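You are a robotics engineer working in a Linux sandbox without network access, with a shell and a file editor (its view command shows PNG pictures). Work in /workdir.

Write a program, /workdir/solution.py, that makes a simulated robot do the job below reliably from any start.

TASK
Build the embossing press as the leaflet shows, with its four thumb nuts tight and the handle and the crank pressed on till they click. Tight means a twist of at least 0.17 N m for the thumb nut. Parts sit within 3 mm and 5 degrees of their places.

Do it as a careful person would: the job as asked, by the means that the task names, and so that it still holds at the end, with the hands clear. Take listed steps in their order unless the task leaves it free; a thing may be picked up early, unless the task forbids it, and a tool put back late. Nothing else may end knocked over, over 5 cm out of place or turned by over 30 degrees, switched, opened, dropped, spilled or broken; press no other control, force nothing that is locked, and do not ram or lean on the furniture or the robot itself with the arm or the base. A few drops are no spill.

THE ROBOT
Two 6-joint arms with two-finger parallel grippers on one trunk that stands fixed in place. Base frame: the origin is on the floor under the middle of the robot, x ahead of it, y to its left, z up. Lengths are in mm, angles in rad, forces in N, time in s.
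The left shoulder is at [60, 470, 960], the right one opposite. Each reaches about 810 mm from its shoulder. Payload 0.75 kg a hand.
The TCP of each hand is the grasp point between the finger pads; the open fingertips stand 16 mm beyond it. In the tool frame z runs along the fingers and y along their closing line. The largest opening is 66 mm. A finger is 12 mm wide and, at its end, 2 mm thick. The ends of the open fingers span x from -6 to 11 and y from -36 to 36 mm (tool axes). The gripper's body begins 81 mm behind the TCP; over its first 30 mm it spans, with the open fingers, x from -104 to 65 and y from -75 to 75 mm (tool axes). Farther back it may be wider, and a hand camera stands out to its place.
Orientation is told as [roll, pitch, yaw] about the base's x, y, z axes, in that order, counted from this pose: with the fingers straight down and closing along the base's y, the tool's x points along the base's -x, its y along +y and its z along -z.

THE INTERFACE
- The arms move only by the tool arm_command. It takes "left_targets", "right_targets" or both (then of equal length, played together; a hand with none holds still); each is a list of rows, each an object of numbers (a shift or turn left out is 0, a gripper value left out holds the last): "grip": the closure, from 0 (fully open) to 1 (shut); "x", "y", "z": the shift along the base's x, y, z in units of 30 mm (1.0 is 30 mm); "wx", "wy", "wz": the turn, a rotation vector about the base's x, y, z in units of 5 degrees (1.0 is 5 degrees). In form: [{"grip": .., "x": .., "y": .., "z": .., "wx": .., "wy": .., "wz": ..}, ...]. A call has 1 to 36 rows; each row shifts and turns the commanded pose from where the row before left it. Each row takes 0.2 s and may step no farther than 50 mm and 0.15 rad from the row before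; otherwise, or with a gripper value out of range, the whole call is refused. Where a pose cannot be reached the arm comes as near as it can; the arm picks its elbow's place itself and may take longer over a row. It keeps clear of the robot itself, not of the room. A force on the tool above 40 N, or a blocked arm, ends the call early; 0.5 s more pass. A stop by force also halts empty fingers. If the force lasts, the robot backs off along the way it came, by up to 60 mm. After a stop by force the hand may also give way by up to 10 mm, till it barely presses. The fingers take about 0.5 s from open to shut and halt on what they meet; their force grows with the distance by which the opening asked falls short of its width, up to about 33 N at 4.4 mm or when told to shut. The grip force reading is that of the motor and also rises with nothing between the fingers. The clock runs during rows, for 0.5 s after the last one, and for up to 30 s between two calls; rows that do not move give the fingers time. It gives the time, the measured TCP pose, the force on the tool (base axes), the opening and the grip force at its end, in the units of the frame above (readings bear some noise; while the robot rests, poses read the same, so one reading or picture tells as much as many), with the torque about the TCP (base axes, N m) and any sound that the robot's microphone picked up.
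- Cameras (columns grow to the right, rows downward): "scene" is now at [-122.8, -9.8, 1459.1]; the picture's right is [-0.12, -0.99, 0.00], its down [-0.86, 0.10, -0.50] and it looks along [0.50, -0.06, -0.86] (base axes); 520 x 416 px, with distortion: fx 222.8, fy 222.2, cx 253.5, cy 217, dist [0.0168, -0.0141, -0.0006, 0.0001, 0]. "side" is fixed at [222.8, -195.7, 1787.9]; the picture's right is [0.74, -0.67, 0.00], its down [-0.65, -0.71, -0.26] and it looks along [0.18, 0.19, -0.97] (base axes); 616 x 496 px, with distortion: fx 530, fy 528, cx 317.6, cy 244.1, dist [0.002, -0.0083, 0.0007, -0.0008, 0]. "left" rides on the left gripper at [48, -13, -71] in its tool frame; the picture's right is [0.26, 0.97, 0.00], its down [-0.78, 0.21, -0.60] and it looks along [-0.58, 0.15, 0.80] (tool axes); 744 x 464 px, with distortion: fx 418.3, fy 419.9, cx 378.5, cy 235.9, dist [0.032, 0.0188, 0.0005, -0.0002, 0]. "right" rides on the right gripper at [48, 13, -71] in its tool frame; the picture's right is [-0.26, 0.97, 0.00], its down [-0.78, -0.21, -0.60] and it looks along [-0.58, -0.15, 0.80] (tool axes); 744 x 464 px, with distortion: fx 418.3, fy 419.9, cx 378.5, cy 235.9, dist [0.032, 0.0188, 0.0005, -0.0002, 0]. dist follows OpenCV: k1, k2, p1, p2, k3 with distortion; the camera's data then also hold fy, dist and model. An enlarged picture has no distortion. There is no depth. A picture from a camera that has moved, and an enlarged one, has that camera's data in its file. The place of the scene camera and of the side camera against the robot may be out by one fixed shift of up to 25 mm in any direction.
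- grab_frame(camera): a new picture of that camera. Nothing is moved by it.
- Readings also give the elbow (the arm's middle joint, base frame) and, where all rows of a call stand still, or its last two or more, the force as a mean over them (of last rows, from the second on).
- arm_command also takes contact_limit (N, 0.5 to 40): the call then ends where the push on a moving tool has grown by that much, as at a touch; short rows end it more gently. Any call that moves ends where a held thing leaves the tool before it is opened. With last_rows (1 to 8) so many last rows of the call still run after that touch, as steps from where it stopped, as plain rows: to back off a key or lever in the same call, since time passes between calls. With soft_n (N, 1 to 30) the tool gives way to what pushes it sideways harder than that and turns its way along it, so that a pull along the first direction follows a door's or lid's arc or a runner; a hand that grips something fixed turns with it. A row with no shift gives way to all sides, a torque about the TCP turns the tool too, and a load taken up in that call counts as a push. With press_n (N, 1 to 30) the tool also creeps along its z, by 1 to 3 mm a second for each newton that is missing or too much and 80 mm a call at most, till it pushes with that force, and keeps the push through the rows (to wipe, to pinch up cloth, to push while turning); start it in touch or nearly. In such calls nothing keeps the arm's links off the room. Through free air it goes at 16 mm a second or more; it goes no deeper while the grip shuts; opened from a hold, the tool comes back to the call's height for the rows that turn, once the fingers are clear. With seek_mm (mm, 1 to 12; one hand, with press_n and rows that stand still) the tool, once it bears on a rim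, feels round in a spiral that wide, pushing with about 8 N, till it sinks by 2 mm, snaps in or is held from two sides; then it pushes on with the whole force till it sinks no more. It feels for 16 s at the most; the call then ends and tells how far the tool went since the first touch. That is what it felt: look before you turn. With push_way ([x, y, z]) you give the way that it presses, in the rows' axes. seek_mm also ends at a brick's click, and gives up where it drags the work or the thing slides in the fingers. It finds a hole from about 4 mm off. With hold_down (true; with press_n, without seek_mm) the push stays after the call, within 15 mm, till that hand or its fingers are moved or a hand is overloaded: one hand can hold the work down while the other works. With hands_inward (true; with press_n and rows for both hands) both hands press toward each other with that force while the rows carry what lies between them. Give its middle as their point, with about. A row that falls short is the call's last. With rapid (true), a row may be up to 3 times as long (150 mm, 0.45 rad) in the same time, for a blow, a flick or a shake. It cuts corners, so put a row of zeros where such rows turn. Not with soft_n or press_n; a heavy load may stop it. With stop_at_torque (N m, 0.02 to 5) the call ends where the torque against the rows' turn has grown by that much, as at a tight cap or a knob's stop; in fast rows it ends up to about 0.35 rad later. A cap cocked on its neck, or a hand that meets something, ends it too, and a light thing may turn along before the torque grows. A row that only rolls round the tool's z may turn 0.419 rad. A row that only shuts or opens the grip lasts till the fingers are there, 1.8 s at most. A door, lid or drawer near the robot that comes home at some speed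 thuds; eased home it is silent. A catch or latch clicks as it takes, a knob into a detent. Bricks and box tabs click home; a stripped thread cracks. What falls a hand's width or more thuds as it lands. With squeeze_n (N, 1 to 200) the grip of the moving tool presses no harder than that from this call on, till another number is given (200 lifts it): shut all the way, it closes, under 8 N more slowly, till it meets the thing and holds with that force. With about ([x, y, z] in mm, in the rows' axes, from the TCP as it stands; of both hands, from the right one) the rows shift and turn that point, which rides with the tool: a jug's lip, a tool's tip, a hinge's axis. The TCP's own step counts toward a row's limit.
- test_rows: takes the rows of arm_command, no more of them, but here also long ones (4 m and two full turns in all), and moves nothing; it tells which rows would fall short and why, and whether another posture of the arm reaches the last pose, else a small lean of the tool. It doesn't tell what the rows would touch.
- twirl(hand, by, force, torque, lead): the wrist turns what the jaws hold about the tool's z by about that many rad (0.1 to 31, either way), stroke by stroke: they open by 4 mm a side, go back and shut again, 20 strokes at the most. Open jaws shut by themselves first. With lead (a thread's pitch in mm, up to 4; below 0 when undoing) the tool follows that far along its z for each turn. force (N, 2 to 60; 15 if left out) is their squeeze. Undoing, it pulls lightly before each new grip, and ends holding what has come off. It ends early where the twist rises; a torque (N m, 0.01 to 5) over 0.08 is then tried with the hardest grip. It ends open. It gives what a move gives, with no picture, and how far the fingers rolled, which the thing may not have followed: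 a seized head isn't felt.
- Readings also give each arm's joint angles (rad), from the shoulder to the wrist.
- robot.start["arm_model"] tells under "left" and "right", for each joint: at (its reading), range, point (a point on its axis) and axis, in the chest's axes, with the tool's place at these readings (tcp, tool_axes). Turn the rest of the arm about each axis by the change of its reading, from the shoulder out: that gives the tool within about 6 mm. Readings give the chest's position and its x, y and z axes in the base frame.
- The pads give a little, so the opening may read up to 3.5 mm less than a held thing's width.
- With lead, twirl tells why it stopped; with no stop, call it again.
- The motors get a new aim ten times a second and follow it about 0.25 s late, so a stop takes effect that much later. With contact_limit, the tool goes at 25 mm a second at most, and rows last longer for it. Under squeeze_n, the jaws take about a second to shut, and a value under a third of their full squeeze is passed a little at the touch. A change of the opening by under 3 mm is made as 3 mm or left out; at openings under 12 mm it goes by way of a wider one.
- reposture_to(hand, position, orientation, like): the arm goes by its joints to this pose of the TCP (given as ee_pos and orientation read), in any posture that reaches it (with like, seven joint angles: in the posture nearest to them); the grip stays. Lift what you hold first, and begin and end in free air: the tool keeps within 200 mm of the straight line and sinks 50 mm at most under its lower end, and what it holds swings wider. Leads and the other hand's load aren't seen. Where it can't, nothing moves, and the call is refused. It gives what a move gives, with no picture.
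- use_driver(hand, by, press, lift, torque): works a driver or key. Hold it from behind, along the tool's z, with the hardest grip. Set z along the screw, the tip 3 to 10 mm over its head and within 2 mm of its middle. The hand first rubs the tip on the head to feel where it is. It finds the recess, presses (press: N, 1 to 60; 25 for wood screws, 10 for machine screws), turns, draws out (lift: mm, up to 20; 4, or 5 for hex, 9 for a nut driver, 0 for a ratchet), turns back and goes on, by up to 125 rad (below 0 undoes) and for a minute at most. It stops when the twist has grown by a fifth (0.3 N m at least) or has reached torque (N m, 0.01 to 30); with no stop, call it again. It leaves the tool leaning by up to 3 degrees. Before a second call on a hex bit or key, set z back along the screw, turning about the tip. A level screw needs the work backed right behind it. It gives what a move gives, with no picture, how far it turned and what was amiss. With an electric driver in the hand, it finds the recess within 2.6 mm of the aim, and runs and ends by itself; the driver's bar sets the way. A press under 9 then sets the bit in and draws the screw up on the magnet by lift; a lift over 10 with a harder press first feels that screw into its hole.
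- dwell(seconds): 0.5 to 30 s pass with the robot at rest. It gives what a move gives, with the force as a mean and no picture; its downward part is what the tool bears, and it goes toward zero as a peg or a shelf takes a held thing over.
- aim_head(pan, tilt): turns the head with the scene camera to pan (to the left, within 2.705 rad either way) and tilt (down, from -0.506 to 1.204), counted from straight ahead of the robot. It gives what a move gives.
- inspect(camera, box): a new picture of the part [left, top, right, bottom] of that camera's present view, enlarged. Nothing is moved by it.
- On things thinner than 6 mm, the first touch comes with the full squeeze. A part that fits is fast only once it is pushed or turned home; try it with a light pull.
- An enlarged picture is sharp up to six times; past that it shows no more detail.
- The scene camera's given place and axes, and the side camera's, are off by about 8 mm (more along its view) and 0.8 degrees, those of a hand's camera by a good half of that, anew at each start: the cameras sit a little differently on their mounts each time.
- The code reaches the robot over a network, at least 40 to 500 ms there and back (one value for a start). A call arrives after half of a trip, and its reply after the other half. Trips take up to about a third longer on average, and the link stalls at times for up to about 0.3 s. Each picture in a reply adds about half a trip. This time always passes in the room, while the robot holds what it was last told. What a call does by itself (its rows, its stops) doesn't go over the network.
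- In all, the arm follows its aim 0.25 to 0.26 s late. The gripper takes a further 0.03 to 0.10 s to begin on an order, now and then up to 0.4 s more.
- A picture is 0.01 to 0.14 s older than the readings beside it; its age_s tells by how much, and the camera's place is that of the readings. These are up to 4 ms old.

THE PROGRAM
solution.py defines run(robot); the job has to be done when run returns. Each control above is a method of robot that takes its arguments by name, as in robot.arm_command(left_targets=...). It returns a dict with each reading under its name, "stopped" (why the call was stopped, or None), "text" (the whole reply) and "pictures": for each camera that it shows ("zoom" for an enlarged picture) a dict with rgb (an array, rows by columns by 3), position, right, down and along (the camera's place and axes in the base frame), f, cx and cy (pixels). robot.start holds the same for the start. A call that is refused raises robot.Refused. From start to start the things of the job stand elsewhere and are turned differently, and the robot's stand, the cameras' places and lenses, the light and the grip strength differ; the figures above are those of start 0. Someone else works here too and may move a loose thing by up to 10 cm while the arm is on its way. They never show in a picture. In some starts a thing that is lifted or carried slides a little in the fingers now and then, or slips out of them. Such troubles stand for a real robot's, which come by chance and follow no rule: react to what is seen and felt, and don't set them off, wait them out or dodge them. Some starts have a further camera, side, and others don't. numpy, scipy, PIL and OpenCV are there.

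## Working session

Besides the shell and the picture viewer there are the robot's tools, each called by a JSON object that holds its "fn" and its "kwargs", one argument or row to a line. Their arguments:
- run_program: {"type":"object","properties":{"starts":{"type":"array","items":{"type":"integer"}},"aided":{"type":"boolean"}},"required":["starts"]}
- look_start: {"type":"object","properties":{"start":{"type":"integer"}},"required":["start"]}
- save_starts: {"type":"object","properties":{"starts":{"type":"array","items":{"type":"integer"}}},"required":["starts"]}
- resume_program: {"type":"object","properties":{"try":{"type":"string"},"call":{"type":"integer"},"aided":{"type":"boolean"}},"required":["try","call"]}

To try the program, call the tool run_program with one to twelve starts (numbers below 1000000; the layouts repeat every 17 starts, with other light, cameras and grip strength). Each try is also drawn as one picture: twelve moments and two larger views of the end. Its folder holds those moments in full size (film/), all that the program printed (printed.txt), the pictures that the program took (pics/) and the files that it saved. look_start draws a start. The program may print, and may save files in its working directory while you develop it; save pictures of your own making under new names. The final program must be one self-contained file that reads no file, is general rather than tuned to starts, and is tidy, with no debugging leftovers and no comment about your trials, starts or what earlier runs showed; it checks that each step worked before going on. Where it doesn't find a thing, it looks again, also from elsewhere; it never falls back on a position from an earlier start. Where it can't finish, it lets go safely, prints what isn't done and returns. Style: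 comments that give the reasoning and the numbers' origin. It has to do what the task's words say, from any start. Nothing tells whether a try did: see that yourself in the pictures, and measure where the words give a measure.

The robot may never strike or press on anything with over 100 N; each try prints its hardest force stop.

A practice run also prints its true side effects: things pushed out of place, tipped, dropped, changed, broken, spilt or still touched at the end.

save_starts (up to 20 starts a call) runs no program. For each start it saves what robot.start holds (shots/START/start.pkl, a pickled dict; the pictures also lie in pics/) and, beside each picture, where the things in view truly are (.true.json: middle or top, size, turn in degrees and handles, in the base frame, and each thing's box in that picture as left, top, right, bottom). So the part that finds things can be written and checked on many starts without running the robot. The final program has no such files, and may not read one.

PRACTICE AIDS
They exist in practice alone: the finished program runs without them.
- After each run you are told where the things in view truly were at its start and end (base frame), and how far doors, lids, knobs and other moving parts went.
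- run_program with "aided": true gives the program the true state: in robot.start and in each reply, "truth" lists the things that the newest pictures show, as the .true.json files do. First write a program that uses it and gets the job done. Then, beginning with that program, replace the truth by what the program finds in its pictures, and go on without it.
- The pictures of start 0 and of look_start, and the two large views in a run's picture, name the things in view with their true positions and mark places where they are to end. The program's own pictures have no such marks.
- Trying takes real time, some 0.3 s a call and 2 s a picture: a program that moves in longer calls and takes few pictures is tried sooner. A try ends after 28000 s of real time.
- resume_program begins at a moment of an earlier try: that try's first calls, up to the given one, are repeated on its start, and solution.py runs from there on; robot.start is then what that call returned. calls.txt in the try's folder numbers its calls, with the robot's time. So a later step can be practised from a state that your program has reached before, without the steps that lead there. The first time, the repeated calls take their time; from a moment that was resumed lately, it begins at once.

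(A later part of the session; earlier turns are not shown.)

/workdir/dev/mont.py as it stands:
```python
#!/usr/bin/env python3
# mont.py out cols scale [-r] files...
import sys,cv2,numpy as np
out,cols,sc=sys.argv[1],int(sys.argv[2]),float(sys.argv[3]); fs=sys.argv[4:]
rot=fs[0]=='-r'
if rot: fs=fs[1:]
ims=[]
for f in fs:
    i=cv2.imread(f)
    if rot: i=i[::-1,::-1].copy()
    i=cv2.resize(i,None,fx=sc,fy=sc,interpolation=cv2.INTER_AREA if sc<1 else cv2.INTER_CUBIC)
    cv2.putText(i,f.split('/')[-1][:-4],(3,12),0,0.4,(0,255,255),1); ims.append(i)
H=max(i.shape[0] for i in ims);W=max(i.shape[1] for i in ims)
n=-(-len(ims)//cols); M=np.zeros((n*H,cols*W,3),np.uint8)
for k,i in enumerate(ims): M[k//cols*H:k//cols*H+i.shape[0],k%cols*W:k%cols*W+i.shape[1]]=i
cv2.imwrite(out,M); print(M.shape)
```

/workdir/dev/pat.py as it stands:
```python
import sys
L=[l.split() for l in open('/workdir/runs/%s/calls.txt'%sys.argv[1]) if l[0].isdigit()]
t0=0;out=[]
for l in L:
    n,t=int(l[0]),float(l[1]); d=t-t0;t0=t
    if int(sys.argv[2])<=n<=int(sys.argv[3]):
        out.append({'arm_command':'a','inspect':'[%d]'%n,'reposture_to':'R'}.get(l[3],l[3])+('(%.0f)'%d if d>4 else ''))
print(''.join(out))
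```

{"fn": "run_program", "kwargs": {
  "starts": [128,69,73]
}}

```text
start 128: the program ran to its end; ended at 2281 s after 1498 calls; force stops 0; side effects: none; picture: runs/065_start128/film.png
truly, at the start (base frame, mm): press base middle [476.0, -101.0, 795.0], turned -95.0 degrees; side frame middle [553.0, 292.0, 782.0], turned -90.0 degrees; side frame middle [553.0, 234.0, 782.0], turned -90.0 degrees; bronze bearing block middle [455.0, 288.0, 760.0], turned -7.0 degrees; bronze bearing block middle [467.0, 231.0, 760.0], turned -90.0 degrees; bronze bearing block middle [467.0, 169.0, 760.0], turned -90.0 degrees; bronze bearing block middle [415.0, 38.0, 754.0], turned -93.0 degrees; pressure pad middle [401.0, 293.0, 751.0], turned -90.0 degrees; pressure pad middle [401.0, 231.0, 751.0], turned -90.0 degrees; plain steel roller middle [576.0, -385.0, 762.0], turned 0.0 degrees; ribbed brass roller middle [520.0, -376.0, 762.0], turned 0.0 degrees; feed plate middle [317.0, -328.0, 764.0], turned 1.0 degrees; feed plate middle [347.0, -442.0, 766.0], turned -90.0 degrees; gear guard middle [553.0, 170.0, 784.0], turned -90.0 degrees; top bridge middle [441.0, -380.0, 759.0], turned -90.0 degrees; thumb nut middle [339.0, 293.0, 753.0], turned -90.0 degrees
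truly, at the end (base frame, mm): press base middle [385.0, -91.0, 795.0], turned -123.0 degrees; side frame middle [344.0, -154.0, 792.0], turned -123.0 degrees; side frame middle [416.0, -42.0, 792.0], turned -123.0 degrees; bronze bearing block middle [416.0, -42.0, 804.0], turned -123.0 degrees; bronze bearing block middle [416.0, -42.0, 776.0], turned -123.0 degrees; bronze bearing block middle [344.0, -154.0, 776.0], turned -123.0 degrees; bronze bearing block middle [343.0, -154.0, 804.0], turned -123.0 degrees; pressure pad middle [344.0, -154.0, 823.0], turned -123.0 degrees; pressure pad middle [416.0, -42.0, 823.0], turned -123.0 degrees; plain steel roller middle [378.0, -101.0, 784.0], turned -33.0 degrees; ribbed brass roller middle [382.0, -93.0, 812.0], turned -33.0 degrees; feed plate middle [413.0, -119.0, 776.0], turned 57.0 degrees; feed plate middle [348.0, -77.0, 776.0], turned 57.0 degrees; gear guard middle [428.0, -25.0, 794.0], turned -123.0 degrees; top bridge middle [379.0, -98.0, 833.0], turned 57.0 degrees; thumb nut middle [366.0, -168.0, 844.0], turned 2.0 degrees
Next: the base.
Next: the side frames.
Next: the steel roller with its blocks.
Next: the brass roller with its blocks.
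Next: the pads.
Next: the guard and the feed plates.
Next: the bridge.
Next: the thumb nuts.
Next: the crank.
Next: the handle.
The press is built.

start 69: the program ran to its end; ended at 4115 s after 3109 calls; force stops 0; side effects: none; picture: runs/065_start69/film.png
truly, at the start (base frame, mm): press base middle [580.0, -70.0, 795.0], turned -90.0 degrees; side frame middle [659.0, 300.0, 782.0], turned -90.0 degrees; side frame middle [659.0, 242.0, 782.0], turned -90.0 degrees; bronze bearing block middle [594.0, 293.0, 760.0], turned -177.0 degrees; bronze bearing block middle [573.0, 239.0, 760.0], turned -90.0 degrees; bronze bearing block middle [572.0, 177.0, 760.0], turned -90.0 degrees; bronze bearing block middle [479.0, 35.0, 754.0], turned -134.0 degrees; pressure pad middle [526.0, 293.0, 751.0], turned -158.0 degrees; pressure pad middle [507.0, 240.0, 751.0], turned -90.0 degrees; plain steel roller middle [668.0, -394.0, 762.0], turned -5.0 degrees; ribbed brass roller middle [613.0, -379.0, 762.0], turned -5.0 degrees; feed plate middle [445.0, -307.0, 766.0], turned -95.0 degrees; feed plate middle [435.0, -430.0, 766.0], turned -95.0 degrees; gear guard middle [658.0, 177.0, 784.0], turned -90.0 degrees; top bridge middle [534.0, -377.0, 759.0], turned -95.0 degrees; thumb nut middle [445.0, 302.0, 753.0], turned -90.0 degrees
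truly, at the end (base frame, mm): press base middle [499.0, -30.0, 795.0], turned -140.0 degrees; side frame middle [441.0, -78.0, 792.0], turned -140.0 degrees; side frame middle [543.0, 7.0, 792.0], turned -140.0 degrees; bronze bearing block middle [441.0, -78.0, 804.0], turned -140.0 degrees; bronze bearing block middle [543.0, 8.0, 776.0], turned -140.0 degrees; bronze bearing block middle [543.0, 8.0, 804.0], turned -140.0 degrees; bronze bearing block middle [441.0, -78.0, 776.0], turned -140.0 degrees; pressure pad middle [543.0, 8.0, 823.0], turned -140.0 degrees; pressure pad middle [441.0, -78.0, 823.0], turned -140.0 degrees; plain steel roller middle [489.0, -38.0, 784.0], turned 130.0 degrees; ribbed brass roller middle [496.0, -31.0, 812.0], turned 130.0 degrees; feed plate middle [517.0, -65.0, 776.0], turned -140.0 degrees; feed plate middle [467.0, -6.0, 776.0], turned -140.0 degrees; gear guard middle [558.0, 21.0, 794.0], turned -140.0 degrees; top bridge middle [491.0, -36.0, 833.0], turned -140.0 degrees; thumb nut middle [425.0, -59.0, 844.0], turned -47.0 degrees
Next: the base.
Setback: the block isn't where it should be.
Setback: the block isn't where it should be.
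Next: the side frames.
Next: the steel roller with its blocks.
Setback: the block is nowhere to be seen.
Setback: the block is nowhere to be seen.
Setback: the block is nowhere to be seen.
Setback: the block is nowhere to be seen.
Setback: the block is nowhere to be seen.
Setback: the block is nowhere to be seen.
Setback: the block is nowhere to be seen.
Next: the brass roller with its blocks.
Next: the pads.
Next: the guard and the feed plates.
Setback: the guard isn't where it should be.
Setback: the guard doesn't go in.
Next: the bridge.
Next: the thumb nuts.
Next: the crank.
Next: the handle.
The press is built.

start 73: the program ran to its end; ended at 2477 s after 1524 calls; force stops 0; side effects: none; picture: runs/065_start73/film.png
truly, at the start (base frame, mm): press base middle [394.0, -17.0, 795.0], turned -8.0 degrees; side frame middle [550.0, 349.0, 782.0], turned -91.0 degrees; side frame middle [549.0, 291.0, 782.0], turned -91.0 degrees; bronze bearing block middle [464.0, 352.0, 760.0], turned -91.0 degrees; bronze bearing block middle [463.0, 290.0, 760.0], turned -91.0 degrees; bronze bearing block middle [451.0, 224.0, 760.0], turned -146.0 degrees; bronze bearing block middle [465.0, 93.0, 754.0], turned -102.0 degrees; pressure pad middle [394.0, 343.0, 751.0], turned -162.0 degrees; pressure pad middle [397.0, 292.0, 751.0], turned -91.0 degrees; plain steel roller middle [578.0, -353.0, 762.0], turned -1.0 degrees; ribbed brass roller middle [523.0, -343.0, 762.0], turned -1.0 degrees; feed plate middle [350.0, -284.0, 766.0], turned -91.0 degrees; feed plate middle [308.0, -407.0, 764.0], turned 57.0 degrees; gear guard middle [547.0, 226.0, 784.0], turned -91.0 degrees; top bridge middle [443.0, -347.0, 759.0], turned -91.0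 degrees; thumb nut middle [336.0, 355.0, 753.0], turned -91.0 degrees
truly, at the end (base frame, mm): press base middle [344.0, 4.0, 795.0], turned -112.0 degrees; side frame middle [366.0, 57.0, 792.0], turned 68.0 degrees; side frame middle [315.0, -66.0, 792.0], turned -112.0 degrees; bronze bearing block middle [366.0, 58.0, 804.0], turned 68.0 degrees; bronze bearing block middle [315.0, -66.0, 776.0], turned -112.0 degrees; bronze bearing block middle [366.0, 58.0, 776.0], turned 68.0 degrees; bronze bearing block middle [314.0, -66.0, 804.0], turned -112.0 degrees; pressure pad middle [365.0, 57.0, 823.0], turned 67.0 degrees; pressure pad middle [315.0, -66.0, 823.0], turned 67.0 degrees; plain steel roller middle [339.0, -8.0, 784.0], turned 158.0 degrees; ribbed brass roller middle [341.0, 0.0, 812.0], turned -22.0 degrees; feed plate middle [305.0, 10.0, 776.0], turned 68.0 degrees; feed plate middle [377.0, -20.0, 776.0], turned -112.0 degrees; gear guard middle [374.0, 76.0, 794.0], turned -113.0 degrees; top bridge middle [340.0, -5.0, 833.0], turned 68.0 degrees; thumb nut middle [292.0, -56.0, 844.0], turned -130.0 degrees
Next: the base.
Setback: stopped in row 5 (right hand): the held thing left the tool; the commanded pose is now the measured one.
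Next: the side frames.
Setback: the frame isn't where it should be.
Next: the steel roller with its blocks.
Next: the brass roller with its blocks.
Next: the pads.
Next: the guard and the feed plates.
Next: the bridge.
Next: the thumb nuts.
Setback: the base isn't where it should be.
Setback: the base isn't where it should be.
Next: the crank.
Next: the handle.
The press is built.
```

```bash
cd /workdir && python dev/ends.py 065; for s in 128 69 73; do ls -l --time-style=full-iso runs/065_start$s/printed.txt runs/065_start$s/solution.py runs/065_start$s/film.png | awk '{print $7,$9}'; done; cmp solution.py final_065.py && echo same; cat dev/ends.py
```

```text
00:00:00.000000000 runs/065_start128/film.png
21:14:43.408768932 runs/065_start128/printed.txt
20:15:37.145934849 runs/065_start128/solution.py
00:00:00.000000000 runs/065_start69/film.png
22:30:57.008728875 runs/065_start69/printed.txt
20:15:36.902461565 runs/065_start69/solution.py
00:00:00.000000000 runs/065_start73/film.png
21:24:00.319520475 runs/065_start73/printed.txt
20:15:37.000278775 runs/065_start73/solution.py
same
# ends.py RUN... : the last pictures that the program took with the press in view + the end view
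import sys,glob,cv2,numpy as np,json,os
ims=[]
for d in [x for r in sys.argv[1:] for x in sorted(glob.glob('/workdir/runs/'+r+'*'))]:
    f=sorted(glob.glob(d+'/film/*.png'))[-1]; im=cv2.imread(f)
    c=cv2.resize(im[172:262,275:385],(216,177),interpolation=cv2.INTER_CUBIC); cv2.putText(c,d.split('start')[1],(3,14),0,0.5,(0,255,255),1); ims.append(c)
while len(ims)%6: ims.append(ims[0]*0)
cv2.imwrite('/workdir/v/a.png',np.vstack([np.hstack(ims[i:i+6]) for i in range(0,len(ims),6)]))
```

View /workdir/v/a.png

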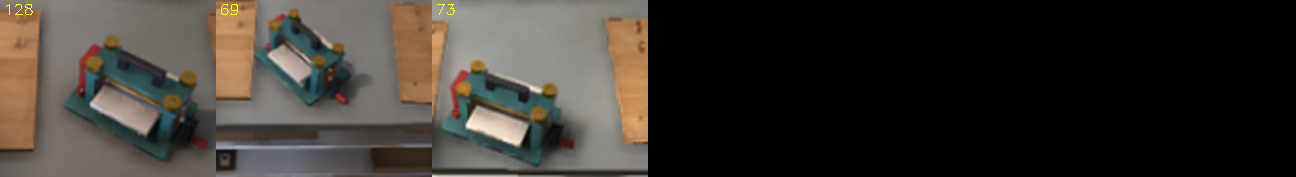

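```bash
cd /workdir && for d in 063_start99 064_start111 064_start76 064_start113 064_start67 064_start71 064_start83 065_start128 065_start69 065_start73; do echo "== $d"; grep -v '^Next' runs/$d/printed.txt | cut -c1-130 | uniq -c; done; echo; cmp solution.py runs/065_start73/solution.py && echo "final = last run"; grep -nE "open\(|imread|imwrite|pickle|np\.load|truth|\bstart [0-9]|trial|TODO|debug" solution.py; grep -nE "^import|^from" solution.py; grep -n "def screw_down" -A32 solution.py
```

```text
== 063_start99
      1 Setback: the block isn't where it should be.
      1 The press is built.
== 064_start111
      1 Setback: the left arm doesn't reach.
      1 Setback: the block has turned in the fingers or left them.
     13 Setback: the block is nowhere to be seen.
      1 Not done: the brass roller with its blocks and all that follows in the leaflet, because the block is nowhere to be seen.
== 064_start76
      1 Setback: the handle lies otherwise than it seemed.
      1 The press is built.
== 064_start113
      1 Setback: the block isn't where it should be.
      4 Setback: the guard doesn't go in.
      1 Setback: the feed plate has slid in the fingers.
      1 Setback: stopped in row 5 (right hand): the held thing left the tool; the commanded pose is now the measured one.
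      1 Setback: the fingers missed the feed plate.
      1 Setback: stopped in row 15 (right hand): the held thing left the tool; the commanded pose is now the measured one.
      1 Setback: stopped in row 22 (right hand): the held thing left the tool; the commanded pose is now the measured one.
      1 Setback: there is no way to take the crank.
      1 Setback: the right arm doesn't reach.
      3 Setback: there is no way to take the handle.
      1 The press is built.
== 064_start67
      1 The press is built.
== 064_start71
      1 The press is built.
== 064_start83
      1 Setback: the right arm doesn't reach.
      1 Setback: the fingers missed the nut.
      1 Setback: the nut isn't where it should be.
      1 Setback: the right arm doesn't reach.
      1 Setback: the left arm doesn't reach.
      1 Setback: the fingers missed the handle.
      1 The press is built.
== 065_start128
      1 The press is built.
== 065_start69
      2 Setback: the block isn't where it should be.
      7 Setback: the block is nowhere to be seen.
      1 Setback: the guard isn't where it should be.
      1 Setback: the guard doesn't go in.
      1 The press is built.
== 065_start73
      1 Setback: stopped in row 5 (right hand): the held thing left the tool; the commanded pose is now the measured one.
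      1 Setback: the frame isn't where it should be.
      2 Setback: the base isn't where it should be.
      1 The press is built.

final = last run
13:import functools
14:import itertools
15:from contextlib import suppress
17:import cv2
18:import numpy as np
19:from scipy.ndimage import map_coordinates
20:from scipy.optimize import least_squares
21:from scipy.spatial import ConvexHull
22:from scipy.spatial.transform import Rotation
2630:    def screw_down(self, seat):
2631-        """Run the nut down with a light grip till it stops, then turn it on in small steps with the
2632-        full grip till the wrist's torque shows that it is tight."""
2633-        if self.setbacks:
2634-            self.mount(seat)
2635-        nut, (arm, tools) = seat.part, self.stroke(seat)
2636-        self.travel(arm, within_reach(arm, self.standoff(arm, seat.at(seat.height) @ tools[0])), WIDEST)
2637-        self.stand_by(arm, seat, seat.at(0) @ tools[::4])
2638-        self.sits(arm, seat, SLIPS[0])
2639-        running, snug = [0, 0], seat.height < NUT_DOWN + 0.5
2640-        for _ in range(6 + int(400 / len(tools))):
2641-            start = seat.at(max(seat.height, NUT_DOWN))
2642-            arm.slide(start @ tools[0], pitch=5, opening=35)
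2643-            arm.settle(start @ tools[0], 0.8)
2644-            arm.grip(0, FULL_SQUEEZE if snug else RUNNING_SQUEEZE)
2645-            if not 20 < arm.opening < 26:
2646-                raise Trouble("the fingers missed the nut")
2647-            angles = np.arange(1, 20) * 2 * DEG if snug else np.arange(2, len(tools), 2) * NUT_STEP
2648-            stroke = start @ np.array([flat_pose(0, 0, -LEAD * a / (2 * np.pi), -a) for a in (0, *angles)]) @ tools[0]
2649-            path = arm.postures(stroke[1:], arm.q)[0]
2650-            width, proving, tight = arm.opening, snug, False
2651-            is_near = seat.height - LEAD * angles[-1] / (2 * np.pi) < NUT_DOWN + 0.6
2652-            for piece in np.array_split(np.arange(len(path)), len(path) if proving else is_near * len(path) // 3 + 1):
2653-                arm.play(path[piece], free=False, rapid=True)
2654-                running += [arm.twist][:len(running) < 10]
2655-                twist = arm.twist - np.clip(np.median(running), -0.05, 0.1)
2656-                tight, snug = proving and twist > TIGHT, twist > 0.1 or arm.opening > width + 0.6
2657-                if tight or (snug and not proving) or arm.opening < 20:
2658-                    break
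2659-            arm.relax()
2660-            arm.grip(35)
2661-            height = max(seat.height - LEAD * angles[piece[-1]] / (2 * np.pi), NUT_DOWN)
2662-            nut.local = shifted(nut.local, Z * (height - seat.height))
```

```bash
cd /workdir && grep -n "^TIGHT" solution.py; cat dev/pic.sh; python dev/pat.py 065_start73 40 190 | cut -c1-1500; echo; python dev/pat.py 065_start69 40 420 | cut -c1-2500
```

```text
2595:TIGHT = 0.27            # N m over the twist of a running nut: the task's 0.17, and the reading's error twice
#!/bin/bash
# pic.sh RUN cols scale call... : montage of the pictures taken at those calls -> v/a.png
d=$(ls -d /workdir/runs/$1 /workdir/runs/$1* 2>/dev/null|head -1); c=$2; s=$3; shift 3
python - $d $c $s "$@" <<'P'
import sys,glob,os,subprocess
d=sys.argv[1]; calls=[int(l.split()[0]) for l in open(d+'/calls.txt') if 'inspect' in l or 'grab_frame' in l]
fs=sorted([f for f in glob.glob(d+'/pics/*.png') if not os.path.basename(f).startswith('000')],key=lambda f:int(os.path.basename(f).split('_')[0]))
m=dict(zip(calls[::-1],fs[::-1]))
subprocess.run(['python','/workdir/dev/mont.py','/workdir/v/a.png',sys.argv[2],sys.argv[3]]+[m[int(c)] for c in sys.argv[4:]])
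P
aaaaaa[46]a(8)a[49]aaaaaaa[57]a(8)[59]aaaaaaaaaaaaaaaa(4)[76]a(4)a[79]aaaaaaaaaaaaaaaaa(6)R[98]a(5)[100]aaaaaaaaaaaaaaaaaaa[120]a(5)R[123]aaaa[128][129]a[131]aaaaaaaa[140]a(8)aa(4)[144][145]aaaaaa[152][153]aaaaaaaaa[163][164]aaaaa[170][171]a(8)a[174]aaaaaaaaa[184]a(4)a(5)a(5)[188][189]a

aaa[43][44][45]a(4)[47]a[49]aaaaaaa[57]a(4)[59]aaaaaaaaa[69]aaa[73]a(5)[75]aaaaaaaaaaaaaaaaaaaa[96]a(5)R[99]aaaaaa[106]aa(4)a(8)[110][111]aaaaaa[118][119]aaaa[124][125]aaaa[130][131]a(5)a[134][135]aaaaaaa[143][144]aaaaaaa[152][153]aaaa[158][159]a(5)aaaaaaaaa[170][171]aaaaa[177][178]a[180]aaaaaaaaa[190]a(5)a(8)a[194][195]aa[198][199]aaaaaaaaa[209][210]aaaaa[216][217]a(4)a(4)[220][221]a[223]a[225]a(4)[227]a[229][230][231]a(5)[233]a(5)[235]a(4)[237]a[239]a[241]a(4)[243]aR[246]aa[249][250][251][252]a[254]a[256]a(4)[258]a(5)[260]a(5)[262]a(4)[264]aaaa[269][270]a[272]a[274]a(6)[276]a[278][279][280]a(4)[282]a(6)[284]a(5)[286]a(5)[288]a[290]a(4)[292]a(5)[294]aa[297][298][299][300]a[302]a(4)[304]a(4)[306]a[308]a[310]a[312]aaaa[317][318]a(4)[320]a(5)[322]a(6)[324]a[326][327][328]a(4)[330]a(5)[332]a[334]a[336]a[338]a[340]a[342]aa[345][346][347][348]a[350]a[352]a[354]a[356]a(4)[358]a(4)R[361]aaaa[366][367]a[369]a[371]a(6)[373]a[375][376][377]a[379]a[381]a(4)R[384]a[386]a[388]a(4)[390]a[392]aa[395][396][397][398]a[400]a(4)[402]a[404]a[406]a[408]aaaa[413][414]a[416]a[418]a(5)[420]
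```

```bash
cd /workdir && dev/pic.sh 065_start73 4 0.4 129 131 140 144 152 163 170 174 && cp v/a.png v/b.png && dev/pic.sh 065_start69 4 0.4 124 130 143 152 158 170 177 229 2>&1 | tail -1
```

```text
(370, 1192, 3)
(370, 1192, 3)
```

View /workdir/v/b.png

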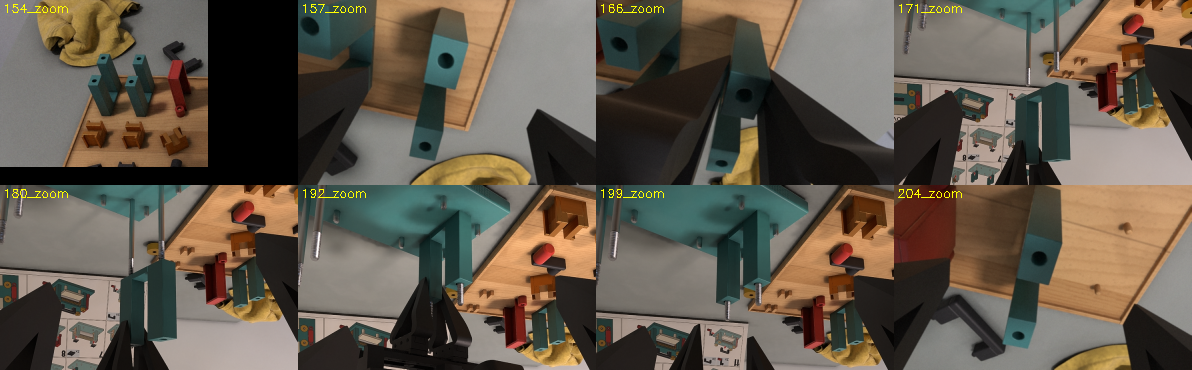

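View /workdir/v/a.png

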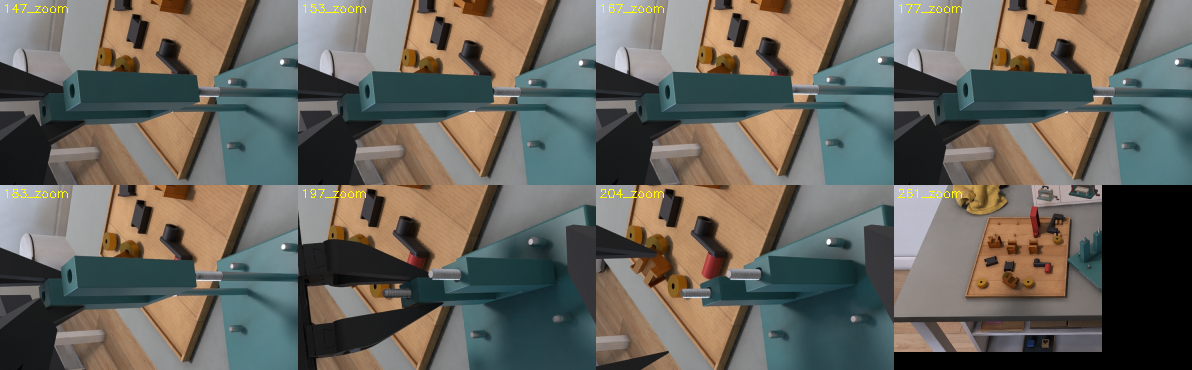

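```bash
cd /workdir && python dev/pat.py 065_start69 0 60; python dev/pat.py 065_start73 0 60; dev/pic.sh 065_start73 4 0.4 46 49 57 59 76 79 98 100 && cp v/a.png v/b.png && dev/pic.sh 065_start69 4 0.4 43 45 47 49 57 59 69 73 2>&1 | tail -1
```

```text
Raa[4]a[6]aaRaa[12]a[14]aaaim_headgrab_frame[19][20][21][22]a(19)[24]a[26]a(5)[28]a(4)aR[32]a[34]a(5)[36]aa(5)[39]aaa[43][44][45]a(4)[47]a[49]aaaaaaa[57]a(4)[59]a
Raa[4]a[6]aaRaa[12]a[14]aaaim_headgrab_frame[19][20][21][22]a(17)[24]a[26]a(6)[28]a(4)a[31]a[33]a(6)[35]a(6)a(10)a[39]aaaaaa[46]a(8)a[49]aaaaaaa[57]a(8)[59]a
(370, 1192, 3)
(370, 1192, 3)
```

View /workdir/v/b.png

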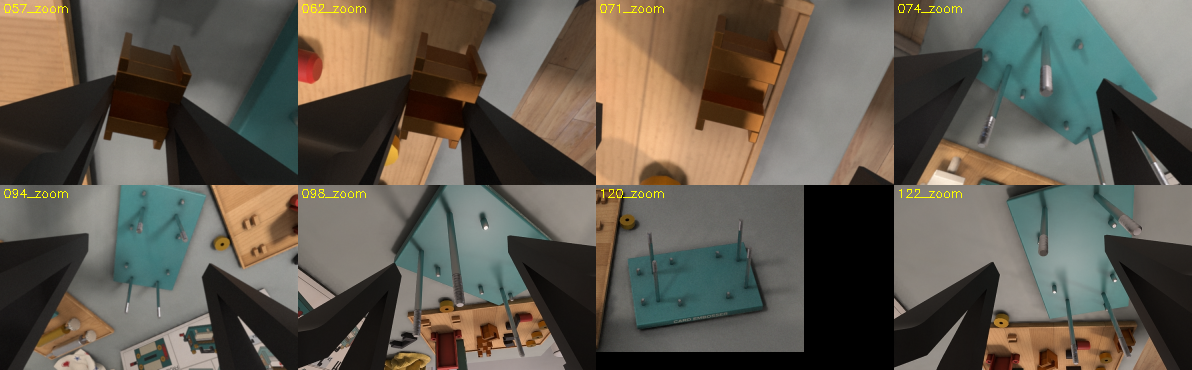

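View /workdir/v/a.png

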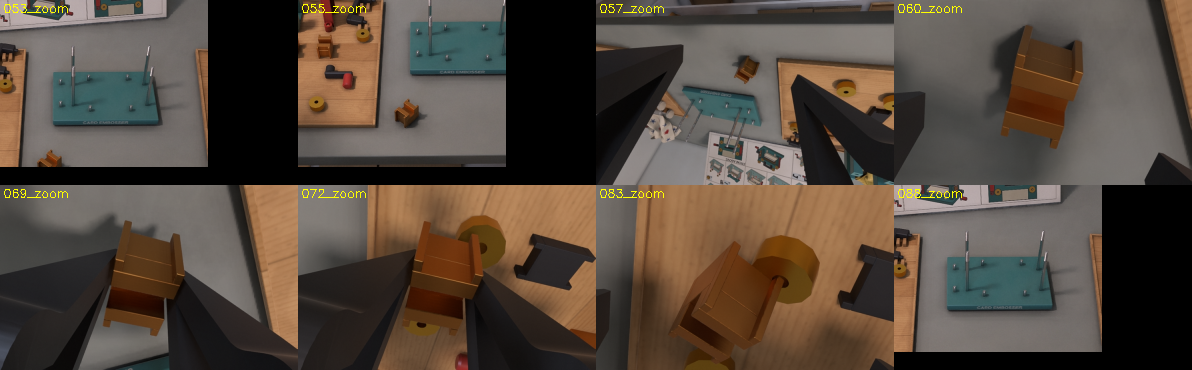

